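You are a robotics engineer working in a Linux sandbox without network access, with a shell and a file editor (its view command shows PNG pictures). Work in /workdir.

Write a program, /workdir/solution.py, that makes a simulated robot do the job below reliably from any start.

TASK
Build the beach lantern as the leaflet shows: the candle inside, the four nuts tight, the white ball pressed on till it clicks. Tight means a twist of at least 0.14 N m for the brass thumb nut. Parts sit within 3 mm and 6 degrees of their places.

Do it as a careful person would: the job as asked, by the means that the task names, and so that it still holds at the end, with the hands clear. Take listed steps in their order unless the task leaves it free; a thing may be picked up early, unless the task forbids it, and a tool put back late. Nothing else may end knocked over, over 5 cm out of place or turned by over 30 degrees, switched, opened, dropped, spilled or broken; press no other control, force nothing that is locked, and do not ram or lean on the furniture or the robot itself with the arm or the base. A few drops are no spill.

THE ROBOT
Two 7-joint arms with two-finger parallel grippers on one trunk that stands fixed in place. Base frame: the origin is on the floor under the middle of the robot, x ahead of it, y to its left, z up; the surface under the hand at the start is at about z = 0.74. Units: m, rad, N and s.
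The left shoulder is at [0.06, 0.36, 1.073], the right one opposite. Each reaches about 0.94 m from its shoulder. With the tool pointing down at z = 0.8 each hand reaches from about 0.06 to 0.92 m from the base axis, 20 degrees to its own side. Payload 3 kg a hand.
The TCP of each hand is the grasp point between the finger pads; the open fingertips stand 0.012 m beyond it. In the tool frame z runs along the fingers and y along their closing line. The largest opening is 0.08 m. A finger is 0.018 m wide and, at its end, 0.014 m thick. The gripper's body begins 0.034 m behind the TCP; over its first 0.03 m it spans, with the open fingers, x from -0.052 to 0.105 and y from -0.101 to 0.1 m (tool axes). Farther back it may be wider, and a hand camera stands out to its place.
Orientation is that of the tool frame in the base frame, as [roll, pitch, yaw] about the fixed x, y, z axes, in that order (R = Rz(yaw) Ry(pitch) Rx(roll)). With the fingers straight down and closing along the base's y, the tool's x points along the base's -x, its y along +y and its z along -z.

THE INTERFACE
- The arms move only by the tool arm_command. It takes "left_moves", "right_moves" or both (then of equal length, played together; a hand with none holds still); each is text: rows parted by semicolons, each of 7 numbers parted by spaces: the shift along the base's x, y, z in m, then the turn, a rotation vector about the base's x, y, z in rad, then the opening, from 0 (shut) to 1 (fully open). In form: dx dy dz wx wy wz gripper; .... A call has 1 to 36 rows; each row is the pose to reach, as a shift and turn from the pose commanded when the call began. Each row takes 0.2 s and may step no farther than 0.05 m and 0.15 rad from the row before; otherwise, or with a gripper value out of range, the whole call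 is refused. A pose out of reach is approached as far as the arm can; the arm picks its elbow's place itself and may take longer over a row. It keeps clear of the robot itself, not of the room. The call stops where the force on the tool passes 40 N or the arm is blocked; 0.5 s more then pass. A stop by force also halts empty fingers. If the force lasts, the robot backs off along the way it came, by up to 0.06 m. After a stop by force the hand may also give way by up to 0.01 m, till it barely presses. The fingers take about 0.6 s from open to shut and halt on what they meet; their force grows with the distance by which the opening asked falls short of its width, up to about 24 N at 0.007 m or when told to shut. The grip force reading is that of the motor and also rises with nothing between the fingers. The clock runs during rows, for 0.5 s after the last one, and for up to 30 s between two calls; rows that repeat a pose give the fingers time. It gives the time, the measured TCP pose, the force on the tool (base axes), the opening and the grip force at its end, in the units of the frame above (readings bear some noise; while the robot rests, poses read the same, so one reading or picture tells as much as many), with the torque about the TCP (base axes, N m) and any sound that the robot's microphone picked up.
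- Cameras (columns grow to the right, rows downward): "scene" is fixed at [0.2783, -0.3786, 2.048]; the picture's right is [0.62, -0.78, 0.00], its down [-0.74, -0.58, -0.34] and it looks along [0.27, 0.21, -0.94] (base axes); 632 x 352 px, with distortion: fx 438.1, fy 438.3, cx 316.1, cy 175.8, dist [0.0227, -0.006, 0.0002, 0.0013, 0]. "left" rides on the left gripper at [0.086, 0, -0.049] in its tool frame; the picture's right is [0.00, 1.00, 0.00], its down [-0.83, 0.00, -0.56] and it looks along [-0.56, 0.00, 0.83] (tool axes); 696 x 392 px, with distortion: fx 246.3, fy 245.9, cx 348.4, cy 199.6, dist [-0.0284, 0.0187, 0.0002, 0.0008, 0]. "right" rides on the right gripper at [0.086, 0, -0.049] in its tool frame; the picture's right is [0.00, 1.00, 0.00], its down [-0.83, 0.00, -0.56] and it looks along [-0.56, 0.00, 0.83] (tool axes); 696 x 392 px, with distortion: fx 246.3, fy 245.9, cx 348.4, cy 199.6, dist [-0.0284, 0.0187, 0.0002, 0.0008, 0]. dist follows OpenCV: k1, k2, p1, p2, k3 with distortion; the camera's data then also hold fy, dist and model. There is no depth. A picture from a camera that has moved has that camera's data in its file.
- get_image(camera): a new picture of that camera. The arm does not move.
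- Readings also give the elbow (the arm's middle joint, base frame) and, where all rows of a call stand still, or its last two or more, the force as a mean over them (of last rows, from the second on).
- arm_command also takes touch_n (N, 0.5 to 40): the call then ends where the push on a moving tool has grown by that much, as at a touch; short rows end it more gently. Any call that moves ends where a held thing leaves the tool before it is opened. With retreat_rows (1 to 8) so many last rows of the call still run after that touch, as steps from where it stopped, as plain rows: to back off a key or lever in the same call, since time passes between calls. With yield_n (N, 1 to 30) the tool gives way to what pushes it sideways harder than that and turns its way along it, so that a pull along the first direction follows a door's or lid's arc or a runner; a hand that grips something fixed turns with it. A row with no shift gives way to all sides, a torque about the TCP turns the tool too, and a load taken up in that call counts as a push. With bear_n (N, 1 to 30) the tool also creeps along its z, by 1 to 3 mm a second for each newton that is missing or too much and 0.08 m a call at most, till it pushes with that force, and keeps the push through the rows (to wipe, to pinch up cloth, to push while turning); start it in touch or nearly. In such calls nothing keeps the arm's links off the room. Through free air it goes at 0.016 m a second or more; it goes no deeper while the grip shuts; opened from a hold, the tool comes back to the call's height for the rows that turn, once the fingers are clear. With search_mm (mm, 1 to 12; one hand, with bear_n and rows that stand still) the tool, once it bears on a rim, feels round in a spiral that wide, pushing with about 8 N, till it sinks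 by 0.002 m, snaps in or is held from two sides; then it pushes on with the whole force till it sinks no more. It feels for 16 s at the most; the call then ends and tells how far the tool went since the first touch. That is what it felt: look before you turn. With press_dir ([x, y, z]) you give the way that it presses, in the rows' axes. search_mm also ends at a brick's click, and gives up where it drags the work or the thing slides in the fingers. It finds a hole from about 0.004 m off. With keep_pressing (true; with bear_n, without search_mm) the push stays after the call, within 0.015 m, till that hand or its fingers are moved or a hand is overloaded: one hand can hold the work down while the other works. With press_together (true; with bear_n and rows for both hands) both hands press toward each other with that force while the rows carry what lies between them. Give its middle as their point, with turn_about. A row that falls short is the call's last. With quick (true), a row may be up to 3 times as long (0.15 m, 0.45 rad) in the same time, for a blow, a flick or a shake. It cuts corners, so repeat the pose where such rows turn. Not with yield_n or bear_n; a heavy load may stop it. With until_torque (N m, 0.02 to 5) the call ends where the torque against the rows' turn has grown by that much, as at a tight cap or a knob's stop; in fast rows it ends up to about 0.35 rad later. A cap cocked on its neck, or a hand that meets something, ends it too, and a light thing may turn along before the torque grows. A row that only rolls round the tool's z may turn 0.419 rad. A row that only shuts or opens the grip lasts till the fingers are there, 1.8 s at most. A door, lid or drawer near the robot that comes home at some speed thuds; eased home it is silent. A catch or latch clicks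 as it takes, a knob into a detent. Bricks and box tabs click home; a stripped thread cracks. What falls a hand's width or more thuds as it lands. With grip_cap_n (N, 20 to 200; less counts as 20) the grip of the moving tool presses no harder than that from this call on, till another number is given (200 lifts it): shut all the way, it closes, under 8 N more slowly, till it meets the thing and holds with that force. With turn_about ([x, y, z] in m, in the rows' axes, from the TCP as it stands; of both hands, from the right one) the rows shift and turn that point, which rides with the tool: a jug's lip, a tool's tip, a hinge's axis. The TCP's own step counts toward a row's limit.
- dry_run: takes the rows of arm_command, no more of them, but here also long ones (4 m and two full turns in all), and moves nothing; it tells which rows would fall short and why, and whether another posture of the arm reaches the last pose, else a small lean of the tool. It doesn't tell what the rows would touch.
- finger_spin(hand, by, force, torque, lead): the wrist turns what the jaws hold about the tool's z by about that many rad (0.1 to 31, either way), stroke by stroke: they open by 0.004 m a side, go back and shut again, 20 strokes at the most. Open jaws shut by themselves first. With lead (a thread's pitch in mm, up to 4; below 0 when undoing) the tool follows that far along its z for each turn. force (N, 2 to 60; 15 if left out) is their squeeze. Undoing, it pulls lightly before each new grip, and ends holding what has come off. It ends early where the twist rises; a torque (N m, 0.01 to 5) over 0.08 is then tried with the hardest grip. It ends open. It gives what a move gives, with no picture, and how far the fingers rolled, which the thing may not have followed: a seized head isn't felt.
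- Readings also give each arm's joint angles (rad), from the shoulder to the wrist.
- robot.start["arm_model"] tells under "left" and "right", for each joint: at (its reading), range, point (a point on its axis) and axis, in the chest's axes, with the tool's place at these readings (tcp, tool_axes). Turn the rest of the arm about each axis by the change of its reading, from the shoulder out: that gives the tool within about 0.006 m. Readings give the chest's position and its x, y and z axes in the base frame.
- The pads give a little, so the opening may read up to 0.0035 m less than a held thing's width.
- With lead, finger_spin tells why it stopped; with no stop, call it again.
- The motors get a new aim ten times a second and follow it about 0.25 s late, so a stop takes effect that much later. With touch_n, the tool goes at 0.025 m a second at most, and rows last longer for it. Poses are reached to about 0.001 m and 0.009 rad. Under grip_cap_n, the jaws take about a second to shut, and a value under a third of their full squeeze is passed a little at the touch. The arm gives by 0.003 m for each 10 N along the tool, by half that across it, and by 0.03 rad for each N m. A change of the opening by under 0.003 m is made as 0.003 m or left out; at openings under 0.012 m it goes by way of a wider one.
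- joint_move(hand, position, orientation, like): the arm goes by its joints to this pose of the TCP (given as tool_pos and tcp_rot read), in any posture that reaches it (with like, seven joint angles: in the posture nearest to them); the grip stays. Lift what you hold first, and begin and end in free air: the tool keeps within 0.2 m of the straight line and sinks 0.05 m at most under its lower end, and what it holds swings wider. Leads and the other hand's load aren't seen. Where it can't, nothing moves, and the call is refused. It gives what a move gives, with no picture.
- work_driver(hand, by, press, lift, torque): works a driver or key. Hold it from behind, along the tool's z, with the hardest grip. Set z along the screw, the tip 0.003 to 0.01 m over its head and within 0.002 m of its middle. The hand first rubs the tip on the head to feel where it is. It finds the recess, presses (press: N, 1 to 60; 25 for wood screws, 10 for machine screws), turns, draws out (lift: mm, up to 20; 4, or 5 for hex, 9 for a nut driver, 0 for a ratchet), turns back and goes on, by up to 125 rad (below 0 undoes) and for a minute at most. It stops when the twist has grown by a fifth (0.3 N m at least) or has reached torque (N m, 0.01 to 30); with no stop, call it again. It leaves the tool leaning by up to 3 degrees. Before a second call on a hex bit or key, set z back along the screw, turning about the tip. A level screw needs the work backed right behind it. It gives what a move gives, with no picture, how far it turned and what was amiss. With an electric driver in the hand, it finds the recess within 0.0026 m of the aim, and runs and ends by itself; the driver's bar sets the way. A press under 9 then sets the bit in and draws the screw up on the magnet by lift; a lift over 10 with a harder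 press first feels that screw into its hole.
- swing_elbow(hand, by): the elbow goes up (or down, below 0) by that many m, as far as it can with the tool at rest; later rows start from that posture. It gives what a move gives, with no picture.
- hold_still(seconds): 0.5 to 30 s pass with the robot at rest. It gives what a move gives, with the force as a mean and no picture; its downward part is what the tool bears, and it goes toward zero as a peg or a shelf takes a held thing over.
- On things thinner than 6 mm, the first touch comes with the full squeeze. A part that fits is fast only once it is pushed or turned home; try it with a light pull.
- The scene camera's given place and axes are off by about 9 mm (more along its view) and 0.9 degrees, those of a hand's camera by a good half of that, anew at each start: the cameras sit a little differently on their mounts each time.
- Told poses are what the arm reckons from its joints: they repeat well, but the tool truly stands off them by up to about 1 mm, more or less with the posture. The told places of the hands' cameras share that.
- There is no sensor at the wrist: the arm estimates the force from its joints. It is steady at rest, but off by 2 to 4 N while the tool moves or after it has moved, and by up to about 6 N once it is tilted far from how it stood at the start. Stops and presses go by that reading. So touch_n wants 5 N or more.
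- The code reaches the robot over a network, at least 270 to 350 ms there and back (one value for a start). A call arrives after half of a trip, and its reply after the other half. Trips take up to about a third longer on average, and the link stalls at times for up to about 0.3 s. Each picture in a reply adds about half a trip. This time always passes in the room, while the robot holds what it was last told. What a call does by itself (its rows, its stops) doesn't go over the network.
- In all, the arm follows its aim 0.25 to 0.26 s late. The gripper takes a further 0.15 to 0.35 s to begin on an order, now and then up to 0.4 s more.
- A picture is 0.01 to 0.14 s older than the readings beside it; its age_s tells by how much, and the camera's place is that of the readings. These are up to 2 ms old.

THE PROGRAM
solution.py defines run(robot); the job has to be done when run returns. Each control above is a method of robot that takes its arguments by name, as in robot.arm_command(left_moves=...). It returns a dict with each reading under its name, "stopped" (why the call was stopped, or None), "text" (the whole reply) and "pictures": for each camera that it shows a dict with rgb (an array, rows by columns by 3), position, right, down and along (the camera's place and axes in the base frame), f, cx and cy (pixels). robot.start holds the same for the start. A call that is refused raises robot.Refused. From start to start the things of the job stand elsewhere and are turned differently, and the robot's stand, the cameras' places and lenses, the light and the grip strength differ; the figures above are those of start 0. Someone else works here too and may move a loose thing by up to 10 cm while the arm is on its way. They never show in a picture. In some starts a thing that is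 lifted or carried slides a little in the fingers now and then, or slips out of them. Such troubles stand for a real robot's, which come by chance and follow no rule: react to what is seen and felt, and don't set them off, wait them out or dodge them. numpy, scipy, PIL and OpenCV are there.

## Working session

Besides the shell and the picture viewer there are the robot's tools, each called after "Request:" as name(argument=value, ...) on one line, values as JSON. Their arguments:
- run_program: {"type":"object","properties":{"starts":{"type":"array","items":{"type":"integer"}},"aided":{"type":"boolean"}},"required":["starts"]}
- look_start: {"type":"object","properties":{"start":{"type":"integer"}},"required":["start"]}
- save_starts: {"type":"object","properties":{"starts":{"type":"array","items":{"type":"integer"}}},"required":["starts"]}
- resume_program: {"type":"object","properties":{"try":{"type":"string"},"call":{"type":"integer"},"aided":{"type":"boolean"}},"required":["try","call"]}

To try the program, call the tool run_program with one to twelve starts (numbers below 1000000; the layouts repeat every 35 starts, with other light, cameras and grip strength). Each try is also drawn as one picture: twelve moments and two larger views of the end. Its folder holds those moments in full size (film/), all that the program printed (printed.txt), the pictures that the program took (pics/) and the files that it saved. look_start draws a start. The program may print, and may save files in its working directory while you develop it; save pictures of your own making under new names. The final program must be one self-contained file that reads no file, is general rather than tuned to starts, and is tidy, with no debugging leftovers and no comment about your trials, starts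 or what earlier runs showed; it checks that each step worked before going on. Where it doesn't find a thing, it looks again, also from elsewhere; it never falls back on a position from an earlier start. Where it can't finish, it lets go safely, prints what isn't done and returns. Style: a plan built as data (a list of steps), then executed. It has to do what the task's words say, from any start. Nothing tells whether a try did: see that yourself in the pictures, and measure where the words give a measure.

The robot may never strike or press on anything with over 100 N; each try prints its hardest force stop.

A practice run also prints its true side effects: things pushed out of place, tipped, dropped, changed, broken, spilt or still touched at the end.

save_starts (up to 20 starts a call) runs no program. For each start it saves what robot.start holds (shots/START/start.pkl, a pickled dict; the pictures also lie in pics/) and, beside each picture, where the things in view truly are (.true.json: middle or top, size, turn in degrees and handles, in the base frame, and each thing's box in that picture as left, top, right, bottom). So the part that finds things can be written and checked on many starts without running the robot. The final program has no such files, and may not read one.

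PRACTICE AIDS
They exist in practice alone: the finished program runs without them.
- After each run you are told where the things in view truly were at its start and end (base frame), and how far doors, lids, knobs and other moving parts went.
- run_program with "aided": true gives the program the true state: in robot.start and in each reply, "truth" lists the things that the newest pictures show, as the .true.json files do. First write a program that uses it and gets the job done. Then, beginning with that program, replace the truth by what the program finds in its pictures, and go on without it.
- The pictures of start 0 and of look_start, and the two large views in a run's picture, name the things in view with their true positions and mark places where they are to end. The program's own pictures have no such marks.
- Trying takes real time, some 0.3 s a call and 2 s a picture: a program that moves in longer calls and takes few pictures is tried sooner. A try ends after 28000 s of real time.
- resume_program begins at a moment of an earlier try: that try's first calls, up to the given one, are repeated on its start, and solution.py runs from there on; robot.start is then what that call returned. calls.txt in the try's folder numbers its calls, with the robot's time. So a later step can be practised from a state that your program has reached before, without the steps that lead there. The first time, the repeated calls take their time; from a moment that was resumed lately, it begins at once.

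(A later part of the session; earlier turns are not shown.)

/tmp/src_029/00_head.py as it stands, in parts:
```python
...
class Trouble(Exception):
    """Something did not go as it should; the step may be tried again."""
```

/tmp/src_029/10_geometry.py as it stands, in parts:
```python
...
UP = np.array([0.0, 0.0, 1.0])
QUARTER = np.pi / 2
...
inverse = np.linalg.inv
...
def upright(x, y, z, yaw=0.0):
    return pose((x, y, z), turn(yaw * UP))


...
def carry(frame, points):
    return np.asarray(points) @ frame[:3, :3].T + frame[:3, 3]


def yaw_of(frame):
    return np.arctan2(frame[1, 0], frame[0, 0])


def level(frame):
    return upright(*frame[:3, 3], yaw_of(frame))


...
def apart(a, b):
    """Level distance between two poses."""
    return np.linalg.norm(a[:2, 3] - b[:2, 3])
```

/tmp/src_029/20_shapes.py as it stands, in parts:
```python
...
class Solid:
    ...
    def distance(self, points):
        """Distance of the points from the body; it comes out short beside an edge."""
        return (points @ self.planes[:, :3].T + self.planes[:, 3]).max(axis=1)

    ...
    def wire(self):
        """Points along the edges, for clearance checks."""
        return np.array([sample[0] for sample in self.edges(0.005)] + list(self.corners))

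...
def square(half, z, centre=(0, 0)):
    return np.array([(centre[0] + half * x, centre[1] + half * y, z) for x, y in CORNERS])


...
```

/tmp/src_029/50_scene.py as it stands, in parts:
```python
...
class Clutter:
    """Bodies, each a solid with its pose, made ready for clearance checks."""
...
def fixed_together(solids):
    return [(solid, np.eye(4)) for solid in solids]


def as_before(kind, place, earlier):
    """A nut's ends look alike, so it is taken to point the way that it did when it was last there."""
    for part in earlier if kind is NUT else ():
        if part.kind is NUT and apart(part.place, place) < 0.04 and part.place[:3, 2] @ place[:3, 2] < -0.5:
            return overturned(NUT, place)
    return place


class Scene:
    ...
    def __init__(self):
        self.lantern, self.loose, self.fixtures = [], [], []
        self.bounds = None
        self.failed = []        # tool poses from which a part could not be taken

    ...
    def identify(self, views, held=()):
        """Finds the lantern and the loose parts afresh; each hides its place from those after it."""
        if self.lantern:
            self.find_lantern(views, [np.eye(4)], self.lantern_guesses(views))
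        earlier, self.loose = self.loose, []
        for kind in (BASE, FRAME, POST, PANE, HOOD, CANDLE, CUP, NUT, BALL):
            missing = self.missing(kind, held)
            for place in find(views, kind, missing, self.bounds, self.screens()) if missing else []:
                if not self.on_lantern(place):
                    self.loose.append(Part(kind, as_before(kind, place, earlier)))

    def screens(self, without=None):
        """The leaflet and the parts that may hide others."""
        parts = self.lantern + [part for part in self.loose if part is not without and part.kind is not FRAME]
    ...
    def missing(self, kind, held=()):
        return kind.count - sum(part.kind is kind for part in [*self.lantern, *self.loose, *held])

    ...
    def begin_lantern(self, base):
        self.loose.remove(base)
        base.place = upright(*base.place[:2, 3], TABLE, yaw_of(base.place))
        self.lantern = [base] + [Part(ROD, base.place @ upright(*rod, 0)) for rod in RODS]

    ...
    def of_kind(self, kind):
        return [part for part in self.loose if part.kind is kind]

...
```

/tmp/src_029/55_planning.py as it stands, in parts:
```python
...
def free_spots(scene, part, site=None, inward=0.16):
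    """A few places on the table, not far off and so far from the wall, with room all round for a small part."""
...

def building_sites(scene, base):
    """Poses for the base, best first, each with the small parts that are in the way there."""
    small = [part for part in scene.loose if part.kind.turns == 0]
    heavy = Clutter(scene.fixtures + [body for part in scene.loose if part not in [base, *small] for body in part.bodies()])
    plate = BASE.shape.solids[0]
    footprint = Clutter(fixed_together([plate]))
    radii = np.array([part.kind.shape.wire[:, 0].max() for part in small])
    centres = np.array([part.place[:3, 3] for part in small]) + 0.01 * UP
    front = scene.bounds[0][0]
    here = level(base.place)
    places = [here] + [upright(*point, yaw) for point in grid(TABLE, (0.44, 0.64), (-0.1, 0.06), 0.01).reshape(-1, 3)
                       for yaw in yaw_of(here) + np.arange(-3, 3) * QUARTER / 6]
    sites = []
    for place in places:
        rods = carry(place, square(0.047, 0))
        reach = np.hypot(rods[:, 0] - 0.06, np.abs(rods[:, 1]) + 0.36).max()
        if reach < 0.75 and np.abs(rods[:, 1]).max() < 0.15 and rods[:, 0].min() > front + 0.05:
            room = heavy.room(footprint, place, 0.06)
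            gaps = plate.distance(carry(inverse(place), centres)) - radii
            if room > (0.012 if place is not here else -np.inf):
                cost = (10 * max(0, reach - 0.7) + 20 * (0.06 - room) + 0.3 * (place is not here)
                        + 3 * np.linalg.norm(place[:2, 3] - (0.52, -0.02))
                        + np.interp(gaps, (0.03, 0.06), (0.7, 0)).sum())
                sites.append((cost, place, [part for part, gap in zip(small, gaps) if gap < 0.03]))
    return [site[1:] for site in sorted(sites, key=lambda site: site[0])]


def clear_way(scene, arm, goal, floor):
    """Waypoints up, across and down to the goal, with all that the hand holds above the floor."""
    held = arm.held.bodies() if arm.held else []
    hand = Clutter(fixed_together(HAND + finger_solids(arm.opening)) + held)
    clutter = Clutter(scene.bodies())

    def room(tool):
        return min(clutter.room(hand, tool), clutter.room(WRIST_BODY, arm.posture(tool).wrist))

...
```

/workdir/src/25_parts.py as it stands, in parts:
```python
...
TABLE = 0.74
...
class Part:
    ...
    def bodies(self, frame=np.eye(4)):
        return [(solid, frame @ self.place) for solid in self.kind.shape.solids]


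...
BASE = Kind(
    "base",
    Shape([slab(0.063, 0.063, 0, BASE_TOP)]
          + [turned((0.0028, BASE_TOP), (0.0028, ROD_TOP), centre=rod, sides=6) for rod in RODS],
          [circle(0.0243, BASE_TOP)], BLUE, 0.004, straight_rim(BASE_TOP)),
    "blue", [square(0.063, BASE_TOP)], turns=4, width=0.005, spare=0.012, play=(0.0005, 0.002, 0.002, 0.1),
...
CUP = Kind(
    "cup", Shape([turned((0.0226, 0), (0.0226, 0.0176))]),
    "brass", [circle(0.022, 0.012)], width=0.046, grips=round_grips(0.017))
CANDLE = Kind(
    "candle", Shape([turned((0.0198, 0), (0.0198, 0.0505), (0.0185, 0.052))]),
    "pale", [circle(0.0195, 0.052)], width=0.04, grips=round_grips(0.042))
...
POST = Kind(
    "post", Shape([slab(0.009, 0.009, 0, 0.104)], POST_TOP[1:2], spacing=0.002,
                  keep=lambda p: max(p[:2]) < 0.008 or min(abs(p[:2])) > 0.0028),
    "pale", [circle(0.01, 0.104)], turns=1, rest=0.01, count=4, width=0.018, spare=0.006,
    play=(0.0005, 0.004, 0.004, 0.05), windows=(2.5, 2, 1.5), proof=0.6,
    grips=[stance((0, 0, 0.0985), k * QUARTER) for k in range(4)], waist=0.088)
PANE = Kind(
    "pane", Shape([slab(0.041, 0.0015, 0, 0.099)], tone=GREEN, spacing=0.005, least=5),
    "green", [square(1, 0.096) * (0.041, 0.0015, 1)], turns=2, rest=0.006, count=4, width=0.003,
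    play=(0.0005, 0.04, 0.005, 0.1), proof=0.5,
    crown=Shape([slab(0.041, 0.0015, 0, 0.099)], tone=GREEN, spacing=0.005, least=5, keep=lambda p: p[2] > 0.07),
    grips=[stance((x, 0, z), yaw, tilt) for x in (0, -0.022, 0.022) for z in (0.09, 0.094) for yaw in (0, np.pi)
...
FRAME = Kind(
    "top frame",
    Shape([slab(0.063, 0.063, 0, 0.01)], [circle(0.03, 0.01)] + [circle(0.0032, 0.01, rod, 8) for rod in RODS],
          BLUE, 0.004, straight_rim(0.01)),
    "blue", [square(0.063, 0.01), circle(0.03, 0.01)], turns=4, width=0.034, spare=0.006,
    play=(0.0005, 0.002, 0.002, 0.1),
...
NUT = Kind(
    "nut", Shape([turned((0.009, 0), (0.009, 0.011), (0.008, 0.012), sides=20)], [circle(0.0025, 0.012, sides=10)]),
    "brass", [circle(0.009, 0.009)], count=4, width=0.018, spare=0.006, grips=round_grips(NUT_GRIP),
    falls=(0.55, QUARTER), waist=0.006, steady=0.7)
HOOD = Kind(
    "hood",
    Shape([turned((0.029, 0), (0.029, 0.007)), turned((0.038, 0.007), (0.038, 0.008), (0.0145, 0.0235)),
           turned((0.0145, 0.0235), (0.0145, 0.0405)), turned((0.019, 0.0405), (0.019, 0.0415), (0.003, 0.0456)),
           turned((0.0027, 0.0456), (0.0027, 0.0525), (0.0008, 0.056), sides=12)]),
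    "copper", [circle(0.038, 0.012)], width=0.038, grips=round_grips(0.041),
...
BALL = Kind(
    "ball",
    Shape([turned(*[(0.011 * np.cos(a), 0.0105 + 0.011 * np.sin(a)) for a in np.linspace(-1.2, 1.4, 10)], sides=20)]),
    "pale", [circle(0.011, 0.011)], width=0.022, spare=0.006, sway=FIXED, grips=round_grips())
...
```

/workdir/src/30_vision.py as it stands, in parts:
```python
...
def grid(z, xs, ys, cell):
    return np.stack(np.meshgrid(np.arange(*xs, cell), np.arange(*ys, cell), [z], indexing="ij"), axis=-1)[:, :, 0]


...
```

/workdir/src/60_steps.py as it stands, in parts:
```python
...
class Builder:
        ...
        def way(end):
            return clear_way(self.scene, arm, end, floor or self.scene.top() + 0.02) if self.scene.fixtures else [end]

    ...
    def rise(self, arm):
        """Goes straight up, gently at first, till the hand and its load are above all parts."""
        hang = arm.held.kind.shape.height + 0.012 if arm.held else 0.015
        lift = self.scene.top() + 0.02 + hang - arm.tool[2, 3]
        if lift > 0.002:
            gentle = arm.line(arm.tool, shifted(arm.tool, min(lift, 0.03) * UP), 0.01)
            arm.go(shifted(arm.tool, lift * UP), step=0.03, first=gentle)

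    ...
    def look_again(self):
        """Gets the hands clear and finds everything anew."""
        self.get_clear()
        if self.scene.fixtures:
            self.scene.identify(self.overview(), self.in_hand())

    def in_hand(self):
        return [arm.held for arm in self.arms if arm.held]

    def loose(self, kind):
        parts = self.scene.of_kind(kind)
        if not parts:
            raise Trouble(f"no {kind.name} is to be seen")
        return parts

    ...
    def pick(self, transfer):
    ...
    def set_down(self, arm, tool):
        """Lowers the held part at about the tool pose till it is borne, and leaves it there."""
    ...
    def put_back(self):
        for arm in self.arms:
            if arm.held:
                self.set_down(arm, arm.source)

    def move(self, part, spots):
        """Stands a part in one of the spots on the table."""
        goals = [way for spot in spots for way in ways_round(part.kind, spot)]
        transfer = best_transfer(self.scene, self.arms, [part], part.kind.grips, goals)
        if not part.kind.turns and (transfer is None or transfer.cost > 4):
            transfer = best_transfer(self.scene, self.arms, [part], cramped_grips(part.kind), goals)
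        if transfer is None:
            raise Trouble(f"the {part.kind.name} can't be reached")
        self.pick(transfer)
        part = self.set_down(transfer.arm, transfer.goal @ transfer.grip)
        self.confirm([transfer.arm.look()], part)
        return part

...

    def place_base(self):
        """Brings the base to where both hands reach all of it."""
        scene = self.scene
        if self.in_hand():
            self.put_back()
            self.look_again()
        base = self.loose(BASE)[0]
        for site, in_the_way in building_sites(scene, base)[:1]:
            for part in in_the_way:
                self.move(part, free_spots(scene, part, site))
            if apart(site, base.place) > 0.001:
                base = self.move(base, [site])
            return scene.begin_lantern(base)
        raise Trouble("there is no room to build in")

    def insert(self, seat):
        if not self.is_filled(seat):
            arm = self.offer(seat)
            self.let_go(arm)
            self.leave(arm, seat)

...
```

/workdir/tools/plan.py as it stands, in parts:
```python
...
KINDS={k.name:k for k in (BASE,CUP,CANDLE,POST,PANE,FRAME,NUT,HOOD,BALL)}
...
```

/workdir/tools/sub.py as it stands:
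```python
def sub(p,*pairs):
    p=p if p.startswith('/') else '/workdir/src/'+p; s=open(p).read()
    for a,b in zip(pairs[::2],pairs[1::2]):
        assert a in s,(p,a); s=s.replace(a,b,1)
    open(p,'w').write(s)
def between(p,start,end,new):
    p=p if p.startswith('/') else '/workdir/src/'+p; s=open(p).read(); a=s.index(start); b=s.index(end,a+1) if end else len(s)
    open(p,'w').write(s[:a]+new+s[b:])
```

```bash
cd /workdir; cat src/35_search.py; ls runs | tail -5; ls runs/029* | head -30; cmp solution.py /tmp/final_029.py && echo same
```

```text
# ---------------------------------------------------------------------------------------------
# Searching the table
# ---------------------------------------------------------------------------------------------

CELL = 0.002


def from_above(views, images, masks, points):
    """The mean, over the views, of what their images show at the points; near views count more."""
    total = weights = 0
    for view, image, mask in zip(views, images, masks):
        pixels = view.project(points)
        weight = sample(mask.astype(np.float32), pixels) * 0.1 / ((points - view.camera[:3, 3]) ** 2).sum(axis=-1)
        total, weights = total + weight * sample(image.astype(np.float32), pixels), weights + weight
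    return total / (weights + 0.05)


def stencil(marks, yaw, cell):
    """A filter that takes the mean round an outline, and in its holes, from the mean within it."""
    reach = int(np.linalg.norm(marks[0][:, :2], axis=1).max() / cell) + 7
    zones = np.zeros((2 * reach + 1, 2 * reach + 1), np.uint8)
    for k, loop in enumerate(marks):
        cells = carry(upright(0, 0, 0, yaw), loop)[:, 1::-1] / cell + reach
        cv2.fillPoly(zones, [(cells * 16).round().astype(np.int32)], 2 if k else 1, shift=4)
    away = ndimage.distance_transform_edt(zones == 0)
    others = [zone / zone.sum() for zone in ((away > 1.2) & (away < 5.2), zones == 2) if zone.any()]
    return ((zones == 1) / (zones == 1).sum() - np.mean(others, axis=0)).astype(np.float32)


def matches(image, points, marks, yaws, cell):
    """Scores and poses at which an image from above matches the marks, best first."""
    scores = np.empty((len(yaws), *image.shape), np.float32)
    for k, yaw in enumerate(yaws):
        scores[k] = cv2.filter2D(image.astype(np.float32), -1, stencil(marks, yaw, cell), borderType=cv2.BORDER_REPLICATE)
    found = []
    for k, yaw in enumerate(yaws):
        tops = cv2.dilate(scores.take(range(k - 4, k + 5), axis=0, mode="wrap").max(axis=0), np.ones((9, 9)))
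        found += [(scores[k, i, j], upright(*points[i, j] - marks[0][0, 2] * UP, yaw))
                  for i, j in np.argwhere((scores[k] == tops) & (tops > 0.05))]
    return sorted(found, key=lambda pair: -pair[0])


def candidates(views, kind, bounds, bodies=(), yaws=None):
    """Scores and poses of the places that have a kind's colour in its outline, best first."""
    points = grid(TABLE + kind.rest + kind.marks[0][0, 2], *bounds, CELL)
    masks = [view.clear_of(view.hand + list(bodies)) for view in views]
    tint = from_above(views, (view.tint(kind.tint) for view in views), masks, points)
    if yaws is None:
        yaws = np.arange(0, 2 * np.pi / kind.turns, 0.06) if kind.turns else [0.0]
    return matches(tint, points, kind.marks, yaws, CELL)


def likeliest(views, kind, bounds, yaws=None):
    """The pose of a large thing that has to be there."""
    for _, place in candidates(views, kind, bounds, yaws=yaws):
        return place
    raise Trouble(f"the {kind.name} is not to be seen")


def refine(views, kind, place, spreads, windows=(5, 3, 2, 1.5), bodies=()):
    """Fits a standing part's pose to the views; the spreads go along and about its own axes."""
    fit = Fit([Sighting(view, kind.shape, lambda x, seen=inverse(view.camera) @ place: seen @ twist(x), bodies)
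               for view in views], spreads, windows)
    return place @ twist(fit.x), fit


def refine_together(views, parts, about, spreads, windows, around):
    """Fits one level shift and turn, about a pose, to parts that stand fast together."""
    def sighting(view, part):
        seen, offset = inverse(view.camera) @ about, inverse(about) @ part.place
        blockers = [body for other in around if other is not part and other.kind is not BASE for body in other.bodies()]
        blockers += view.load
        return Sighting(view, part.kind.shape, lambda x: seen @ upright(x[0], x[1], 0, x[2]) @ offset, blockers)

    fit = Fit([sighting(view, part) for view in views for part in parts], spreads, windows)
    return about @ upright(fit.x[0], fit.x[1], 0, fit.x[2]) @ inverse(about), fit


def rises(profile, reach):
    """By how much a profile rises at each row; it counts as zero past its ends."""
    return np.correlate(profile, np.sign(np.arange(-reach, reach + 1)) / reach, "same")


def refine_held_pane(view, place):
    """A held pane's pose in the tool's frame.

    It shows edge-on, so three corners along one line of the picture tell how it has slid and swung:
    two where its colour ends, and one between them where its lit top ends.
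    """
    tool = inverse(view.camera) @ view.tool

    def fitted(start, spreads, windows):
        return twist(Fit([Sighting(view, EDGE_ON, lambda x: tool @ twist(x) @ start)], spreads, windows).x) @ start

    place = fitted(place, (FIXED, 0.002, FIXED, 0.008, FIXED, 0.006), (12, 8, 5, 3, 2))
    half = 0.041 * np.sign(place[0, 0])
    far, near, low = corners = carry(place, [(-half, 0, 0.099), (half, 0, 0.099), (half, 0, 0)])
    path = view.pixels(carry(tool, np.vstack([np.linspace(2 * low - near, near), np.linspace(near, 3 * far - 2 * near)])))
    rows = np.arange(len(view.light))
    line = np.c_[np.interp(rows, path[:, 1], path[:, 0]), rows]
    colour = sample(view.light, np.array([line + (k, 0) for k in (-1, 0, 1)])).mean(axis=0)
    red, green, blue = np.log(colour / view.wood + 0.01).T
    signs = (ramp(-rises(green - red - 0.5, 3), 0, 0.8), ramp(np.minimum(rises(green, 3), rises(green, 24)), 0, 0.6),
             ramp(rises(2 * green - red - blue, 3), 0, 0.5))
    slides = np.array(list(itertools.product(np.arange(-3, 4) * 0.001, [0], np.arange(-50, 51) * 0.0004)))

    def best_slide(swing):
        shown = view.pixels(carry(tool, (corners @ turn((0, swing, 0)).T)[:, None] + slides))[..., 1]
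        scores = sum(np.interp(row, rows, sign) for row, sign in zip(shown, signs))
        scores -= 0.15 * np.log1p(slides ** 2 @ (0.0007 ** -2, 0, 0.004 ** -2) + (swing / 0.04) ** 2)
        return scores.max(), twist((*slides[scores.argmax()], 0, swing, 0)) @ place

    _, found = max(map(best_slide, np.arange(-75, 76) * 0.004), key=lambda option: option[0])
    return fitted(found, (0.0005, 0.0005, 0.001, 0.004, 0.015, 0.004), (2.5, 2, 1.5))


def refine_held(view, kind, place):
    """A held part's pose in the tool's frame: about as it was, or else slid down and swung."""
    if kind is PANE:
        return refine_held_pane(view, place)
    tool = inverse(view.camera) @ view.tool
    down = -view.tool[2, :3]

    def attempt(start, spreads, windows):
        sighting = Sighting(view, kind.shape, lambda x: tool @ twist(x) @ start)
        fit = Fit([sighting], spreads, windows)
        return sighting.support(fit.x) - 0.01 * fit.surprise, twist(fit.x) @ start

    middle = Part(kind, place).middle
    lever = np.cross(middle, down)[1]
    swings = np.sign(lever) * np.arange(0, 0.3, 0.07) if abs(lever) > 0.012 else [0]
    options = [attempt(place, (0.0007, 0.0005, 0.0004, 0.006, min(kind.sway, 0.006), 0.006), (4, 3, 2, 1.5))]
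    for slide, swing in itertools.product(np.arange(0, 0.02, 0.003), swings):
        start = twist((0, 0, 0, 0, swing, 0)) @ shifted(place, slide * down)
        if carry(start, kind.shape.wire)[:, 2].min() < FINGER_TIP - 0.001:
            score, found = attempt(start, (0.0015, 0.0005, 0.002, 0.006, kind.sway, 0.006), (6, 4, 3, 2, 1.5))
            options.append((score - 0.05 - 3 * abs(slide) - abs(swing), found))
    return max(options, key=lambda option: option[0])[1]


def bore_darkness(views, place):
    """How much darker than the face round it a nut's bore looks, where a view sees a face."""
    scores = []
    for view, (height, outward) in itertools.product(views, ((NUT.shape.height, 1), (0, -1))):
        rings = view.project(carry(place, [circle(radius, height, sides=12) for radius in (0.001, 0.0058)]))
        if outward * unit(view.camera[:3, 3] - place[:3, 3]) @ place[:3, 2] > 0.35 and view.inside(rings).all():
            bore, face = np.median(sample(view.light, rings).sum(axis=-1), axis=1)
            scores.append(np.clip(1 - bore / (face + 1e-6), -0.3, 1))
    return sum(scores) / (len(scores) + 0.5)


def best_fit(views, kind, starts, spreads, bodies, windows=None):
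    """The score, the pose and the fit that come out best from some starting poses."""
    fits = [refine(views, kind, start, spreads, windows or kind.windows, bodies) for start in starts]
    return max(((fit.share + (0.5 * bore_darkness(views, found) if kind is NUT else 0), found, fit) for found, fit in fits),
               key=lambda option: option[0])


def refine_lying_post(views, spot, bodies):
    """The best fit of a post that lies about there: on the table, on its rack, or with an end on each."""
    flat = leaning(POST, spot, yaw_of(spot), QUARTER)
    starts = [flat, shifted(flat, POST.rest * UP)] + [leaning(POST, spot, yaw_of(spot) + k * np.pi, 1.43) for k in (0, 1)]
    return best_fit(views, POST, starts, (0.003, 0.004, 0.004, 0.06, 0.06, 0.05), bodies, (6, 4, 3, 2, 1.5))[1:]


def refine_found(views, kind, place, bodies):
    """The best fit of a part whose colour shows about there, whether it stands or has toppled."""
    if kind is LYING_POST:
        return refine_lying_post(views, place, bodies)
    starts = [place]
    if kind.shape is POST.shape:
        starts = [by_grooves(views, upright(*place[:2, 3], TABLE + z)) for z in (POST.rest, 0)]
    elif kind is NUT:
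        starts += [shifted(place, STRIP.shape.height * UP)]
    seen = replace(kind, shape=kind.crown) if kind.crown else kind
    score, found, fit = best_fit(views, seen, starts, (0.008, 0.008, *kind.play), bodies)
    if kind is PANE and 0.3 < score < 0.8:
        # A pane that has dropped back into its rack may ride on one end of the slot.
        starts = [found @ twist((-0.09 * pitch, 0, 0.008, 0, pitch, 0)) for pitch in (-0.17, 0.17)]
        other = best_fit(views, seen, starts, (0.008, 0.008, *ASKEW, 0.1), bodies)
    elif kind.falls and score < (1 if kind is NUT else 0.8):
        starts = [shifted(leaning(kind, place, yaw, lean), 0.008 * (kind is LYING_HOOD) * heading(yaw))
                  for lean in kind.falls for yaw in np.arange(12) * np.pi / 6]
        windows = kind.windows if kind is NUT else (10, 8, *kind.windows)
        other = best_fit(views, kind, starts, (0.004, 0.004, 0.2 * kind.waist, 0.1, 0.1, FIXED), bodies, windows)
    else:
        return found, fit
    return other[1:] if other[0] > score + 0.13 and lean_of(other[1]) > 0.09 + 0.13 * (kind is NUT) else (found, fit)


def find(views, kind, count, bounds, bodies):
    """Up to so many poses at which both the colour and the edges of a kind of part show."""
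    found = []
    options = candidates(views, kind, bounds, bodies, yaws=[0.0] if kind.turns == 1 else None)
    for score, place in options[:36 if kind is PANE else count + 3]:
        if score > (0.08 if kind is PANE else max(0.3, 0.4 * options[0][0])):
            near = [view for view in views if view.inside(view.project(place[:3, 3]), 10)]
            near = sorted(near, key=lambda view: apart(view.camera, place))[:10] or views[:1]
            hiding = [(solid, at) for solid, at in bodies if apart(at, place) < 0.15]
            place, fit = refine_found(near, kind, place, hiding)
            if fit.share > kind.proof:
                found.append((fit.share + (kind is not PANE) * score, place))
    chosen = []
    for _, place in sorted(found, key=lambda pair: -pair[0]):
        if all(apart(place, other) > (0.04 if kind is PANE else 0.015) for other in chosen):
            chosen.append(place)
    for other in OTHERWISE.get(kind, ()):
        if len(chosen) < count:
            known = [body for place in chosen for body in Part(kind, place).bodies()]
            chosen += [place for place in find(views, other, count - len(chosen), bounds, list(bodies) + known)
                       if all(apart(place, there) > 0.015 for there in chosen)]
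    return chosen[:count]


def by_grooves(views, place):
    """A post's pose from the pattern on its top, turned so that the grooves face its x and y."""
    x, y, z = carry(place, POST.shape.height * UP)
    points = grid(z, (x - 0.02, x + 0.02), (y - 0.02, y + 0.02), 0.0005)
    blues = [view.light[..., 2] for view in views]
    images = (np.minimum(blue / (np.percentile(sample(blue, view.project(points)), 93) + 1e-3), 1)
              for blue, view in zip(blues, views))
    top = from_above(views, images, [view.clear_of(view.hand) for view in views], points)
    options = matches(top, points, POST_TOP, np.arange(0, 2 * np.pi, 0.05), 0.0005)
    return options[0][1] if options else place


def calibrate(views, plates):
    """Fits each camera's true place on its hand together with the places of the blue plates.

    Each arm also errs a little about where its hand is, which must not be laid on its camera.
    """
    arms = list(dict.fromkeys(view.arm for view in views))

    def frame(view, number):
        own, plate = 9 * arms.index(view.arm), 9 * len(arms) + 6 * number
        return lambda x: (inverse(shifted(view.told, x[own + 6:own + 9]) @ twist(x[own:own + 6]))
                          @ plates[number][1] @ twist(x[plate:plate + 6]))

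    spreads = ([0.01] * 6 + [0.0015, 0.0015, 0.0003]) * len(arms) + [0.02, 0.02, 0.0002, 0.001, 0.001, 0.1] * len(plates)
    start = None
    for some in ([view for view in views if view.tool[2, 3] > 1], views, views):
        fit = Fit([Sighting(view, kind.shape, frame(view, k)) for view in some for k, (kind, _) in enumerate(plates)],
                  spreads, (14, 10, 6, 4, 2, 1.5), start)
        start = fit.x
    for k, arm in enumerate(arms):
        arm.mount_error = twist(fit.x[9 * k:9 * k + 6])
    return fit


def table_bounds(views):
    """The table's front edge and its right and left edges: the strongest long lines near them."""
    points = grid(TABLE, (0.2, 1.0), (-0.72, 0.54), CELL)
    masks = [view.clear_of(view.hand) for view in views]
    seen = from_above(views, masks, masks, points)
    colour = np.dstack([np.log(from_above(views, [view.light[..., k] for view in views], masks, points)
                               / (seen + 1e-3) + 0.01) for k in range(3)])
    colour[seen < 0.6] = np.nan

    def edge(strips, places, low, high):
        change = np.linalg.norm(np.nan_to_num(strips[4:] - strips[:-4]).mean(axis=1), axis=-1)
        places = places[2:-2]
        return places[(change * (places > low) * (places < high)).argmax()]

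    xs, ys = points[:, 0, 0], points[0, :, 1]
    lengthwise = colour[xs > 0.4].swapaxes(0, 1)
    return (edge(colour[:, np.abs(ys) < 0.4], xs, 0.2, 0.42),
            edge(lengthwise, ys, -0.72, -0.45), edge(lengthwise, ys, 0.28, 0.54))


def find_leaflet(views):
    """The leaflet's pose: its edges tell how far off it stands, and its white foot how far aside."""
    place = likeliest(views, LEAFLET, ((0.6, 1.1), (-0.45, 0.35)), np.linspace(-0.15, 0.15, 11))
    masks = [view.clear_of(view.hand) for view in views]
    ys = np.arange(-0.4, 0.4, CELL)
    for _ in range(2):
        place, _ = refine(views, LEAFLET, place, (0.02, 0.003, FIXED, FIXED, FIXED, 0.05), (12, 8, 5, 3, 2))
        foot = carry(place, np.c_[np.full(len(ys), 0.002), ys, np.full(len(ys), 0.003)])[None]
        white = from_above(views, (view.tint("pale") for view in views), masks, foot)[0]
        place = place @ pose((0, ys[ndimage.uniform_filter1d(white, int(0.418 / CELL)).argmax()], 0))
    return place


def find_strip(views, leaflet):
    """The pose of the low wooden strip in front of the leaflet, or None."""
    x, y = leaflet[:2, 3]
    for _, place in candidates(views, STRIP, ((0.6, x), (y - 0.15, y + 0.15)), Part(LEAFLET, leaflet).bodies(),
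                               np.linspace(-0.5, 0.5, 21))[:1]:
        place, fit = refine(views, STRIP, place, (0.005, 0.005, FIXED, FIXED, FIXED, 0.05))
        return place if fit.share > 0.6 else None
029_start205
029_start206
029_start207
029_start208
029_start209
runs/029_start200:
calls.txt
film
film.png
pics
printed.txt
solution.py

runs/029_start201:
calls.txt
film
film.png
pics
printed.txt
solution.py

runs/029_start202:
calls.txt
film
film.png
pics
printed.txt
solution.py

runs/029_start203:
calls.txt
film
film.png
pics
printed.txt
same
```

```bash
cd /workdir; cat runs/029_start201/printed.txt | cut -c1-200; grep -n "left the tool" runs/029_start201/calls.txt | cut -c1-260; cat src/25_parts.py
```

```text
Could not bring the base within reach: the left hand was stopped on its way.
Could not bring the base within reach: the left hand was stopped on its way.
Could not bring the base within reach: the left hand was stopped on its way.
Could not slide post 4 over its rod: the right hand was stopped on its way.
Could not slide post 4 over its rod: the right hand was stopped on its way.
Could not screw nut 2 on: the lantern is not to be seen.
Could not screw nut 4 on: the nut can't be reached.
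Could not screw nut 4 on: the nut can't be reached.
Could not screw nut 4 on: the nut can't be reached.
Could not screw nut 4 on: the nut can't be reached.
Could not screw nut 4 on: the nut can't be reached.
Could not screw nut 4 on: the nut can't be reached.
Not done: screw nut 4 on; tighten nut 1; tighten nut 2; tighten nut 3; tighten nut 4; set the hood into the frame; set the ball on the hood's pin; press the ball till it clicks.


# ---------------------------------------------------------------------------------------------
# The hand and the parts (a part's frame has its origin in the middle of its underside)
# ---------------------------------------------------------------------------------------------

TABLE = 0.74
FULL_OPENING = 0.08
FINGER_TIP = 0.012
CORNERS = ((1, 1), (-1, 1), (-1, -1), (1, -1))
EDGE_FLOOR = 0.02
FIXED = 1e-6
ASKEW = (0.002, 0.1, 0.1)       # doubt about the height and the leans of a part that doesn't stand straight

MOUNT = pose((0.086, 0, -0.048), turn((0, -0.5978, 0)) @ turn(QUARTER * UP))
HAND = [mirrored((0.024, 0.04, -0.034), (0.02, 0.102, -0.034), (0.033, 0.04, -0.1), (0.025, 0.102, -0.1)),
        box((-0.053, 0), (-0.017, 0.017), (-0.085, -0.038)),
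        Solid([(x, y, z) for y in (-0.022, 0.022)
               for x, z in ((0.02, -0.1), (0.02, -0.08), (0.088, -0.041), (0.108, -0.062), (0.093, -0.081))]),
        mirrored((0.044, 0.025, -0.108), (0.029, 0.092, -0.11), (0.046, 0.03, -0.15), (0.029, 0.092, -0.14)),
        turned((0.05, -0.15), (0.06, -0.18), (0.06, -0.3), sides=8)]
# The wrist's frame has z back along the forearm, and y along the hinge toward the robot's middle.
WRIST = [turned((0.062, 0), (0.062, 0.15), sides=12),
         Solid(turned((0.06, -0.062), (0.06, 0.135), sides=12).corners[:, (0, 2, 1)])]


def finger_solids(gap, margin=0.0):
    profile = ((0, 0.012), (0.014, 0.012), (0.026, -0.034), (0.006, -0.034), (0, -0.012))
    return [Solid([(x * (0.009 + margin), side * (gap / 2 + y), z) for x in (-1, 1) for y, z in profile])
            for side in (1, -1)]


def stance(position, yaw=0.0, tilt=0.0):
    """A tool pose. At yaw 0 the camera is on the robot's side; tilt swings the fingers from it."""
    return pose(position, turn(yaw * UP) @ turn((0, -tilt, 0)) @ FINGERS_DOWN)


def untilted(tool):
    return stance(tool[:3, 3], np.arctan2(-tool[0, 1], tool[1, 1]))


@dataclass(eq=False)
class Kind:
    """A kind of part: how it looks, how it is searched for and how it is held."""

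    name: str
    shape: Shape
    tint: str                   # its colour
    marks: list                 # the outline, and any holes, that it shows from all sides
    turns: int = 0              # how many ways round it looks alike; 0 if it is round
    rest: float = 0.0           # how high above the table it stands at first
    count: int = 1
    width: float = 0.0          # between the pads
    spare: float = 0.008        # room left at each pad when the fingers go round it
    grips: list = ()            # tool poses in its frame
    play: tuple = (0.0005, FIXED, FIXED, FIXED)     # doubt about its height, leans and turn at rest
    sway: float = 0.02          # how far it may swing between the pads
    windows: tuple = (6, 4, 3, 2, 1.5)              # pixels within which its edges are sought, round by round
    proof: float = 0.45         # the share of its edges that have to show for it to count as found
    crown: Shape = None         # what shows of it from afar, if the rest is hidden
    falls: tuple = ()           # the leans at which it comes to rest when it topples
    waist: float = 0.0          # the height at which it is gripped then
    steady: float = 0.0         # the lean from which it surely drops back onto its foot

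    @property
    def opening(self):
        return min(self.width + 2 * self.spare, FULL_OPENING)


@dataclass(eq=False)
class Part:
    kind: Kind
    place: np.ndarray

    @property
    def stands(self):
        return self.place[2, 2] > 0.975

    @property
    def settled(self):
        """Its pose, less any slight lean."""
        return level(self.place) if self.place[2, 2] > 0.996 else self.place

    @property
    def play(self):
        return self.kind.play if self.place[2, 2] > 0.996 else (*ASKEW, self.kind.play[3])

    @property
    def middle(self):
        return carry(self.place, self.kind.shape.height / 2 * UP)

    def bodies(self, frame=np.eye(4)):
        return [(solid, frame @ self.place) for solid in self.kind.shape.solids]


def ways_round(kind, place):
    """The poses in which a part fills a place equally well."""
    count = kind.turns or 24
    return [place @ upright(0, 0, 0, 2 * np.pi * k / count) for k in range(count)]


def overturned(kind, place):
    """The pose in which a part fills the same place end for end."""
    return place @ pose(kind.shape.height * UP, turn((np.pi, 0, 0)))


def leaning(kind, spot, yaw, lean):
    """The pose of a part that rests on the table with its middle over the spot and its top toward the yaw."""
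    return resting(kind, upright(*spot[:2, 3], 0, yaw) @ twist((0, 0, 0, 0, lean, 0)) @ pose(-kind.shape.height / 2 * UP))


def clearance(kind, place):
    return carry(place, kind.shape.wire)[:, 2].min() - TABLE


def resting(kind, place, way=UP):
    """The pose, shifted to or fro along the way till the part touches the table."""
    return shifted(place, -clearance(kind, place) * way / way[2])


RODS = [(0.047 * x, 0.047 * y) for x, y in CORNERS]
BLUE, GREEN = np.array([-0.2, 0, 1.0]), np.array([-1.0, 1.2, -0.2])
BASE_TOP, ROD_TOP = 0.02, 0.137
NUT_GRIP = 0.0155
TILTS = (0, 0.15, 0.3, 0.42, 0.53, -0.15, -0.3, -0.45, -0.6, -0.72)


def straight_rim(top):
    """Keeps a plate's upper edges, less the rounded corners; shadows blur the lower ones."""
    return lambda p: abs(p[2] - top) < 1e-6 and min(abs(p[:2])) < 0.056 < max(abs(p[:2]))


def lowest_grip(tilt):
    """The height of the tool at which a corner of a finger just clears the table."""
    return 0.0018 + FINGER_TIP * np.cos(tilt) + 0.009 * abs(np.sin(tilt))


def round_grips(height=0.0):
    return [stance(max(height, lowest_grip(tilt)) * UP, yaw, tilt)
            for yaw in np.arange(24) * np.pi / 12 for tilt in TILTS]


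def cramped_grips(kind):
    """More grips for a round part, also off its middle, for places where the hand has little room."""
    height = min(grip[2, 3] for grip in kind.grips)
    return [stance(max(height, lowest_grip(tilt)) * UP + off * heading(yaw), yaw, tilt)
            for yaw in np.arange(48) * np.pi / 24 for tilt in TILTS for off in (-0.005, 0, 0.005)
            if off * tilt <= 0]


BASE = Kind(
    "base",
    Shape([slab(0.063, 0.063, 0, BASE_TOP)]
          + [turned((0.0028, BASE_TOP), (0.0028, ROD_TOP), centre=rod, sides=6) for rod in RODS],
          [circle(0.0243, BASE_TOP)], BLUE, 0.004, straight_rim(BASE_TOP)),
    "blue", [square(0.063, BASE_TOP)], turns=4, width=0.005, spare=0.012, play=(0.0005, 0.002, 0.002, 0.1),
    grips=[stance((*rod, 0.113), np.arctan2(rod[1], rod[0]) + side * QUARTER) for rod in RODS for side in (1, -1)])
ROD = Kind(
    "rod", Shape([turned((0.0024, 0.1), (0.0024, ROD_TOP - 0.001), (0.0016, ROD_TOP), sides=12)],
                 spacing=0.002, keep=lambda p: p[2] > 0.101), "pale", [])
CUP = Kind(
    "cup", Shape([turned((0.0226, 0), (0.0226, 0.0176))]),
    "brass", [circle(0.022, 0.012)], width=0.046, grips=round_grips(0.017))
CANDLE = Kind(
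    "candle", Shape([turned((0.0198, 0), (0.0198, 0.0505), (0.0185, 0.052))]),
    "pale", [circle(0.0195, 0.052)], width=0.04, grips=round_grips(0.042))
POST_TOP = [square(0.009, 0.104), circle(0.0032, 0.104, sides=10),
            square(0.002, 0.104, (0.007, 0)), square(0.002, 0.104, (0, 0.007))]
POST = Kind(
    "post", Shape([slab(0.009, 0.009, 0, 0.104)], POST_TOP[1:2], spacing=0.002,
                  keep=lambda p: max(p[:2]) < 0.008 or min(abs(p[:2])) > 0.0028),
    "pale", [circle(0.01, 0.104)], turns=1, rest=0.01, count=4, width=0.018, spare=0.006,
    play=(0.0005, 0.004, 0.004, 0.05), windows=(2.5, 2, 1.5), proof=0.6,
    grips=[stance((0, 0, 0.0985), k * QUARTER) for k in range(4)], waist=0.088)
PANE = Kind(
    "pane", Shape([slab(0.041, 0.0015, 0, 0.099)], tone=GREEN, spacing=0.005, least=5),
    "green", [square(1, 0.096) * (0.041, 0.0015, 1)], turns=2, rest=0.006, count=4, width=0.003,
    play=(0.0005, 0.04, 0.005, 0.1), proof=0.5,
    crown=Shape([slab(0.041, 0.0015, 0, 0.099)], tone=GREEN, spacing=0.005, least=5, keep=lambda p: p[2] > 0.07),
    grips=[stance((x, 0, z), yaw, tilt) for x in (0, -0.022, 0.022) for z in (0.09, 0.094) for yaw in (0, np.pi)
           for tilt in (0, 0.1, 0.2, -0.1, -0.2)])
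EDGE_ON = Shape(PANE.shape.solids, tone=np.array([-0.7, 1.5, -0.7]), spacing=0.004, least=5)
FRAME = Kind(
    "top frame",
    Shape([slab(0.063, 0.063, 0, 0.01)], [circle(0.03, 0.01)] + [circle(0.0032, 0.01, rod, 8) for rod in RODS],
          BLUE, 0.004, straight_rim(0.01)),
    "blue", [square(0.063, 0.01), circle(0.03, 0.01)], turns=4, width=0.034, spare=0.006,
    play=(0.0005, 0.002, 0.002, 0.1),
    grips=[stance(0.046 * heading(k * QUARTER) + lowest_grip(tilt) * UP, (k + side) * QUARTER, tilt)
           for k in range(4) for side in (1, -1) for tilt in (0, 0.15, 0.3, -0.15, -0.3)])
NUT = Kind(
    "nut", Shape([turned((0.009, 0), (0.009, 0.011), (0.008, 0.012), sides=20)], [circle(0.0025, 0.012, sides=10)]),
    "brass", [circle(0.009, 0.009)], count=4, width=0.018, spare=0.006, grips=round_grips(NUT_GRIP),
    falls=(0.55, QUARTER), waist=0.006, steady=0.7)
HOOD = Kind(
    "hood",
    Shape([turned((0.029, 0), (0.029, 0.007)), turned((0.038, 0.007), (0.038, 0.008), (0.0145, 0.0235)),
           turned((0.0145, 0.0235), (0.0145, 0.0405)), turned((0.019, 0.0405), (0.019, 0.0415), (0.003, 0.0456)),
           turned((0.0027, 0.0456), (0.0027, 0.0525), (0.0008, 0.056), sides=12)]),
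    "copper", [circle(0.038, 0.012)], width=0.038, grips=round_grips(0.041),
    falls=(0.25,), proof=0.6, waist=0.041, steady=0.6)
BALL = Kind(
    "ball",
    Shape([turned(*[(0.011 * np.cos(a), 0.0105 + 0.011 * np.sin(a)) for a in np.linspace(-1.2, 1.4, 10)], sides=20)]),
    "pale", [circle(0.011, 0.011)], width=0.022, spare=0.006, sway=FIXED, grips=round_grips())
STRIP = Kind(
    "strip", Shape([slab(0.018, 0.085, 0, 0.008)], spacing=0.004, keep=lambda p: p[2] > 0.007),
    "beech", [square(1, 0.008) * (0.018, 0.085, 1)], turns=2)
LEAFLET = Kind(
    "leaflet",
    Shape([Solid([(x, y, z) for y in (-0.209, 0.209) for x, z in ((0, 0), (0.156, 0.3), (0.2, 0))])],
          tone=BLUE, spacing=0.01, keep=lambda p: p[0] < 0.14 and p[2] > 1.9 * p[0] - 0.001),
    "pale", [square(1, 0) * (0.02, 0.209, 1) + (0.02, 0, 0)], turns=1)

# How a part that has slipped from the fingers may be found instead.
LYING_POST = replace(POST, marks=[square(1, 0.018) * (0.052, 0.009, 1)], turns=2, rest=0.003, proof=0.68)
LYING_HOOD = replace(HOOD, marks=[circle(0.032, 0.028)], falls=(2.08, 2.47), proof=0.45)
OTHERWISE = {POST: (replace(POST, rest=0), LYING_POST), HOOD: (LYING_HOOD,)}
```

```bash
cd /workdir; head -3 runs/029_start201/calls.txt | cut -c1-300; grep -n -i "stop" runs/029_start201/calls.txt | cut -c1-200 | head; awk 'NR>=55 && NR<=80' runs/029_start201/calls.txt | cut -c1-330; cat /tmp/off.py
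```

```text
1 1.9 s arm_command
2 4.0 s arm_command
3 5.3 s joint_move
55 132.5 s arm_command
56 134.0 s arm_command
57 136.7 s arm_command
58 141.4 s arm_command
59 142.7 s arm_command
60 145.5 s arm_command
61 145.9 s get_image
62 149.5 s arm_command
63 149.9 s get_image
64 153.3 s arm_command
65 153.6 s get_image
66 155.9 s arm_command
67 157.3 s arm_command
68 159.0 s arm_command
69 160.4 s arm_command
70 166.7 s arm_command
71 167.1 s get_image
72 170.6 s arm_command
73 170.9 s get_image
74 173.8 s arm_command
75 174.1 s get_image
76 177.5 s arm_command
77 178.6 s joint_move
78 181.5 s arm_command
79 181.8 s get_image
80 185.4 s arm_command
import sys
exec(open('/workdir/tools/show.py').read().split("if __name__")[0])
def mm(v, k=1e3): return ",".join("%g" % (round(x * k, 1) + 0.0) for x in v)
def six(m): return mm(m[:3, 3]) + " " + mm(np.degrees(turn_vector(m[:3, :3])), 1)
class Off:
    def __init__(s,run):
        s.run=run; s.arms={h:FakeArm(h) for h in('left','right')}
        s.calls=[int(l.split()[0]) for l in open(f'/workdir/runs/{run}/calls.txt') if 'get_image' in l]
        f=f'/tmp/cal_{run}.pkl'
        if os.path.exists(f):
            d=pickle.load(open(f,'rb'))
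            for h,a in s.arms.items(): a.mount_error,a.wood=d[h]
        else:
            V=[s.view(c) for c in s.calls[:19]]
            for a in s.arms.values(): a.wood=unit(np.median([v.wood for v in V[:9] if v.arm is a],axis=0))
            plates=[(kind, likeliest(V[:9], kind, ((0.3, 1.0), (-0.6, 0.36)))) for kind in (BASE, FRAME)]
            print('cal',calibrate(V,plates).share)
            pickle.dump({h:(a.mount_error,a.wood) for h,a in s.arms.items()},open(f,'wb'))
    def view(s,c,gap=0.08):
        f=picfile(s.run,c); a=s.arms['left' if 'left' in f else 'right']; a.gap=gap
        v=from_png(f,a); v.call=c; return v
```

```bash
cd /workdir; cat > /tmp/e1.py <<'EOF'
exec(open('/workdir/tools/sub.py').read())
sub('50_scene.py',
'''        self.lantern, self.loose, self.fixtures = [], [], []
''','''        self.lantern, self.loose, self.fixtures = [], [], []
        self.unseen = []        # parts that no longer show, and may only be hidden
''',
'''        earlier, self.loose = self.loose, []
        for kind in (BASE, FRAME, POST, PANE, HOOD, CANDLE, CUP, NUT, BALL):
''','''        earlier, self.loose = self.loose + self.unseen, []
        for kind in KINDS:
''',
'''                    self.loose.append(Part(kind, as_before(kind, place, earlier)))
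''','''                    self.loose.append(Part(kind, as_before(kind, place, earlier)))
        self.unseen = [part for part in earlier if self.missing(part.kind, held)
                       and all(apart(part.place, other.place) > 0.02 for other in self.of_kind(part.kind))]
''')
sub('25_parts.py',
'''
# How a part that has slipped''','''KINDS = (BASE, FRAME, POST, PANE, HOOD, CANDLE, CUP, NUT, BALL)

# How a part that has slipped''')
between('55_planning.py','def building_sites','def clear_way','''def building_site(scene, base):
    """The best pose for the base, and the small parts that have to be moved out of its way."""
    small = [part for part in scene.loose + scene.unseen if part.kind.turns == 0]
    heavy = Clutter(scene.fixtures + [body for part in scene.loose + scene.unseen if part not in [base, *small]
                                      for body in part.bodies()])
    plate = BASE.shape.solids[0]
    footprint = Clutter(fixed_together([plate]))
    radii = np.array([part.kind.shape.wire[:, 0].max() for part in small])
    centres = np.array([part.place[:3, 3] for part in small]) + 0.01 * UP

    def gaps(place):
        return plate.distance(carry(inverse(place), centres)) - radii

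    front = scene.bounds[0][0]
    here = level(base.place)
    stuck = (gaps(here) < 0.02) | [part in scene.unseen for part in small]
    places = [here] + [upright(*point, yaw) for point in grid(TABLE, (0.44, 0.64), (-0.1, 0.06), 0.01).reshape(-1, 3)
                       for yaw in yaw_of(here) + np.arange(-3, 3) * QUARTER / 6]
    sites = []
    for place in places:
        rods = carry(place, square(0.047, 0))
        reach = np.hypot(rods[:, 0] - 0.06, np.abs(rods[:, 1]) + 0.36).max()
        if reach < 0.75 and np.abs(rods[:, 1]).max() < 0.15 and rods[:, 0].min() > front + 0.05:
            room = heavy.room(footprint, place, 0.06)
            if room > (0.012 if place is not here else -np.inf):
                sites.append((10 * max(0, reach - 0.7) + 20 * (0.06 - room) + 0.3 * (place is not here)
                              + 3 * np.linalg.norm(place[:2, 3] - (0.52, -0.02))
                              + np.interp(gaps(place), (0.03, 0.06), (0.7, 0)) @ (1 + 5 * stuck), place))
    if not sites:
        raise Trouble("there is no room to build in")
    _, site = min(sites, key=lambda option: option[0])
    return site, [part for part, near in zip(small, (gaps(site) < 0.03) & ~stuck) if near]


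''')
between('60_steps.py','    def place_base','    def insert','''    def place_base(self):
        """Brings the base to where both hands reach all of it; looks anew after that if parts were hidden."""
        scene = self.scene
        if self.in_hand():
            self.put_back()
            self.look_again()
        for looks_left in (2, 1, 0):
            base = self.loose(BASE)[0]
            site, in_the_way = building_site(scene, base)
            for part in in_the_way:
                self.move(part, free_spots(scene, part, site))
            if apart(site, base.place) > 0.001:
                base = self.move(base, [site])
            if not looks_left or not any(map(scene.missing, KINDS)):
                return scene.begin_lantern(base)
            self.look_again()

''')
sub('60_steps.py','''        self.pick(transfer)
        part = self.set_down(transfer.arm''','''        self.pick(transfer)
        self.rise(transfer.arm)
        part = self.set_down(transfer.arm''')
EOF
cat tools/sub.py; python3 /tmp/e1.py; grep -n "building_sites" -r tools dev src; cat tools/plan.py; cat tools/build.py
```

```text
def sub(p,*pairs):
    p=p if p.startswith('/') else '/workdir/src/'+p; s=open(p).read()
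    for a,b in zip(pairs[::2],pairs[1::2]):
        assert a in s,(p,a); s=s.replace(a,b,1)
    open(p,'w').write(s)
def between(p,start,end,new):
    p=p if p.startswith('/') else '/workdir/src/'+p; s=open(p).read(); a=s.index(start); b=s.index(end,a+1) if end else len(s)
    open(p,'w').write(s[:a]+new+s[b:])
"""plan.py [layouts]: the real Builder with ideal arms on the saved scenes"""
exec(open('/workdir/tools/data.py').read())
KINDS={k.name:k for k in (BASE,CUP,CANDLE,POST,PANE,FRAME,NUT,HOOD,BALL)}
class R:
    start={f'{h}_{k}':v for h in('left','right') for k,v in (('tool_pos',[0.38,0.38 if h=='left' else -0.38,1.05]),('tcp_rot',[np.pi,0,np.pi]),('finger_gap',0.08),('joint angles',[0]*7))}
OUT=[]
R.start['pictures']={h:dict(zip(('right','down','along','position'),(stance(R.start[h+'_tool_pos'])@MOUNT)[:3].T)) for h in ('left','right')}
def _play(s,poses,**o):
    worst=max(s.posture(p).reach for p in poses)
    if not all(s.posture(p).calm for p in poses): OUT.append('UNEASY')
    if worst>0.715: OUT.append('STRETCH%.2f'%worst)
    s.tool=s.reading=poses[-1]; return False
class FV:
    def __init__(s,arm): s.tool=arm.tool; s.arm=arm
Arm.play=_play; Arm.untwist=lambda s,g:OUT.append('u') if VERB else 0; Arm.look=lambda s:FV(s); Arm.holds=lambda s:s.held is not None
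def _spin(s,a): return (0.1,True)
Arm.spin=_spin
Builder.confirm=lambda *a:None; Builder.check_hold=lambda s,arm:None; Builder.sight_seat=lambda s,v,seat:s.scene.origin@seat.place
Builder.turn_nut=lambda *a:(0.1,True); Scene.shows_filled=lambda *a:True; Scene.identify=lambda *a:None; Builder.inspect=lambda *a:None
_pick=Builder.pick
def pick(s,t):
    if t.cost>2.2 or VERB: OUT.append('%s %s%.1f/%.0f'%(t.part.kind.name[-4:],t.arm.name[0],t.cost,1e3*Judge(s.scene,t.part).clutter.room(HAND_BODY,t.part.settled@t.grip)))
    s.last=t; _pick(s,t)
Builder.pick=pick
_move=Builder.move
def move(s,p,spots):
    if p.kind is not BASE: OUT.append('move %s %.2f,%.2f'%(p.kind.name[-4:],*p.place[:2,3]))
    else: OUT.append('site %.2f,%.2f'%tuple(spots[0][:2,3]))
    return _move(s,p,spots)
Builder.move=move
_su=Builder.stand_up
def su(s,p):
    _su(s,p); g=s.last.goal; OUT.append('right %.0f>%.0f'%(np.degrees(lean_of(p.place)),np.degrees(lean_of(g))))
    q=s.scene.loose[-1]
    if lean_of(g)<=p.kind.steady+0.05: q.place=upright(*g[:2,3],TABLE,yaw_of(g))
    else: q.place=leaning(q.kind,pose(q.middle),np.arctan2(*g[1::-1,2]),QUARTER if q.kind is not HOOD else 2.08)
Builder.stand_up=su
_ph=Builder.press_home
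def ph(s,seat):
    try: _ph(s,seat)
    except Trouble as e:
        if 'click' not in str(e): raise
Builder.press_home=ph
VERB=os.environ.get("V"); THREAD_START=-1
def scene(s):
    d=pickle.load(open(f'/workdir/tools/scenes/{s}.pkl','rb')); sc=Scene(); sc.bounds=d['bounds']; sc.fixtures=[(Solid(c),p) for c,p in d['fixtures']]
    sc.loose=[Part(KINDS[n],p) for n,p in d['parts']]; return sc
def job(s):
    t0=time.time(); OUT.clear(); b=Builder(R); b.scene=scene(s)
    for name,action,*args in plan()[1:]:
        try: action(b,*args)
        except Trouble as e:
            OUT.append('FAIL %s: %s %s'%(name,e,[p.place[:2,3] for p in b.scene.of_kind(args[0].kind)] if args else '')); break
    return '%d %s %.0fs'%(s,'|'.join(OUT),time.time()-t0)
if __name__=='__main__':
    import multiprocessing as mp
    for r in mp.Pool(2).imap(job,[int(a) for a in sys.argv[1:]] or [s for s in range(35) if os.path.exists(f'/workdir/tools/scenes/{s}.pkl')]): print(r,flush=True)
"""build.py [final] [stop=N] [from=RUNDIR:STEP] [extra=file]"""
import sys,glob,pickle,base64,zlib
o=dict((a.split('=',1)+[1])[:2] for a in sys.argv[1:])
s=''.join(open(f).read() for f in sorted(glob.glob('/workdir/src/*.py')))
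if 'final' not in o:
    d=open('/workdir/dev/95_dev.py').read()
    if 'stop' in o: d=d.replace('STOP_AFTER = None','STOP_AFTER = '+o['stop'])
    if 'from' in o:
        r,k=o['from'].split(':'); calls,state=pickle.load(open(f'/workdir/runs/{r}/dev.pkl','rb'))['states'][int(k)]
        d=d.replace('RESUME = None','RESUME = %r'%base64.b64encode(zlib.compress(pickle.dumps((int(k),calls,state)))))
        print('resume',r,'call',calls)
    if 'extra' in o: s+=open(o['extra']).read()
    s+=d
open('/workdir/solution.py','w').write(s); compile(s,'solution.py','exec')
```

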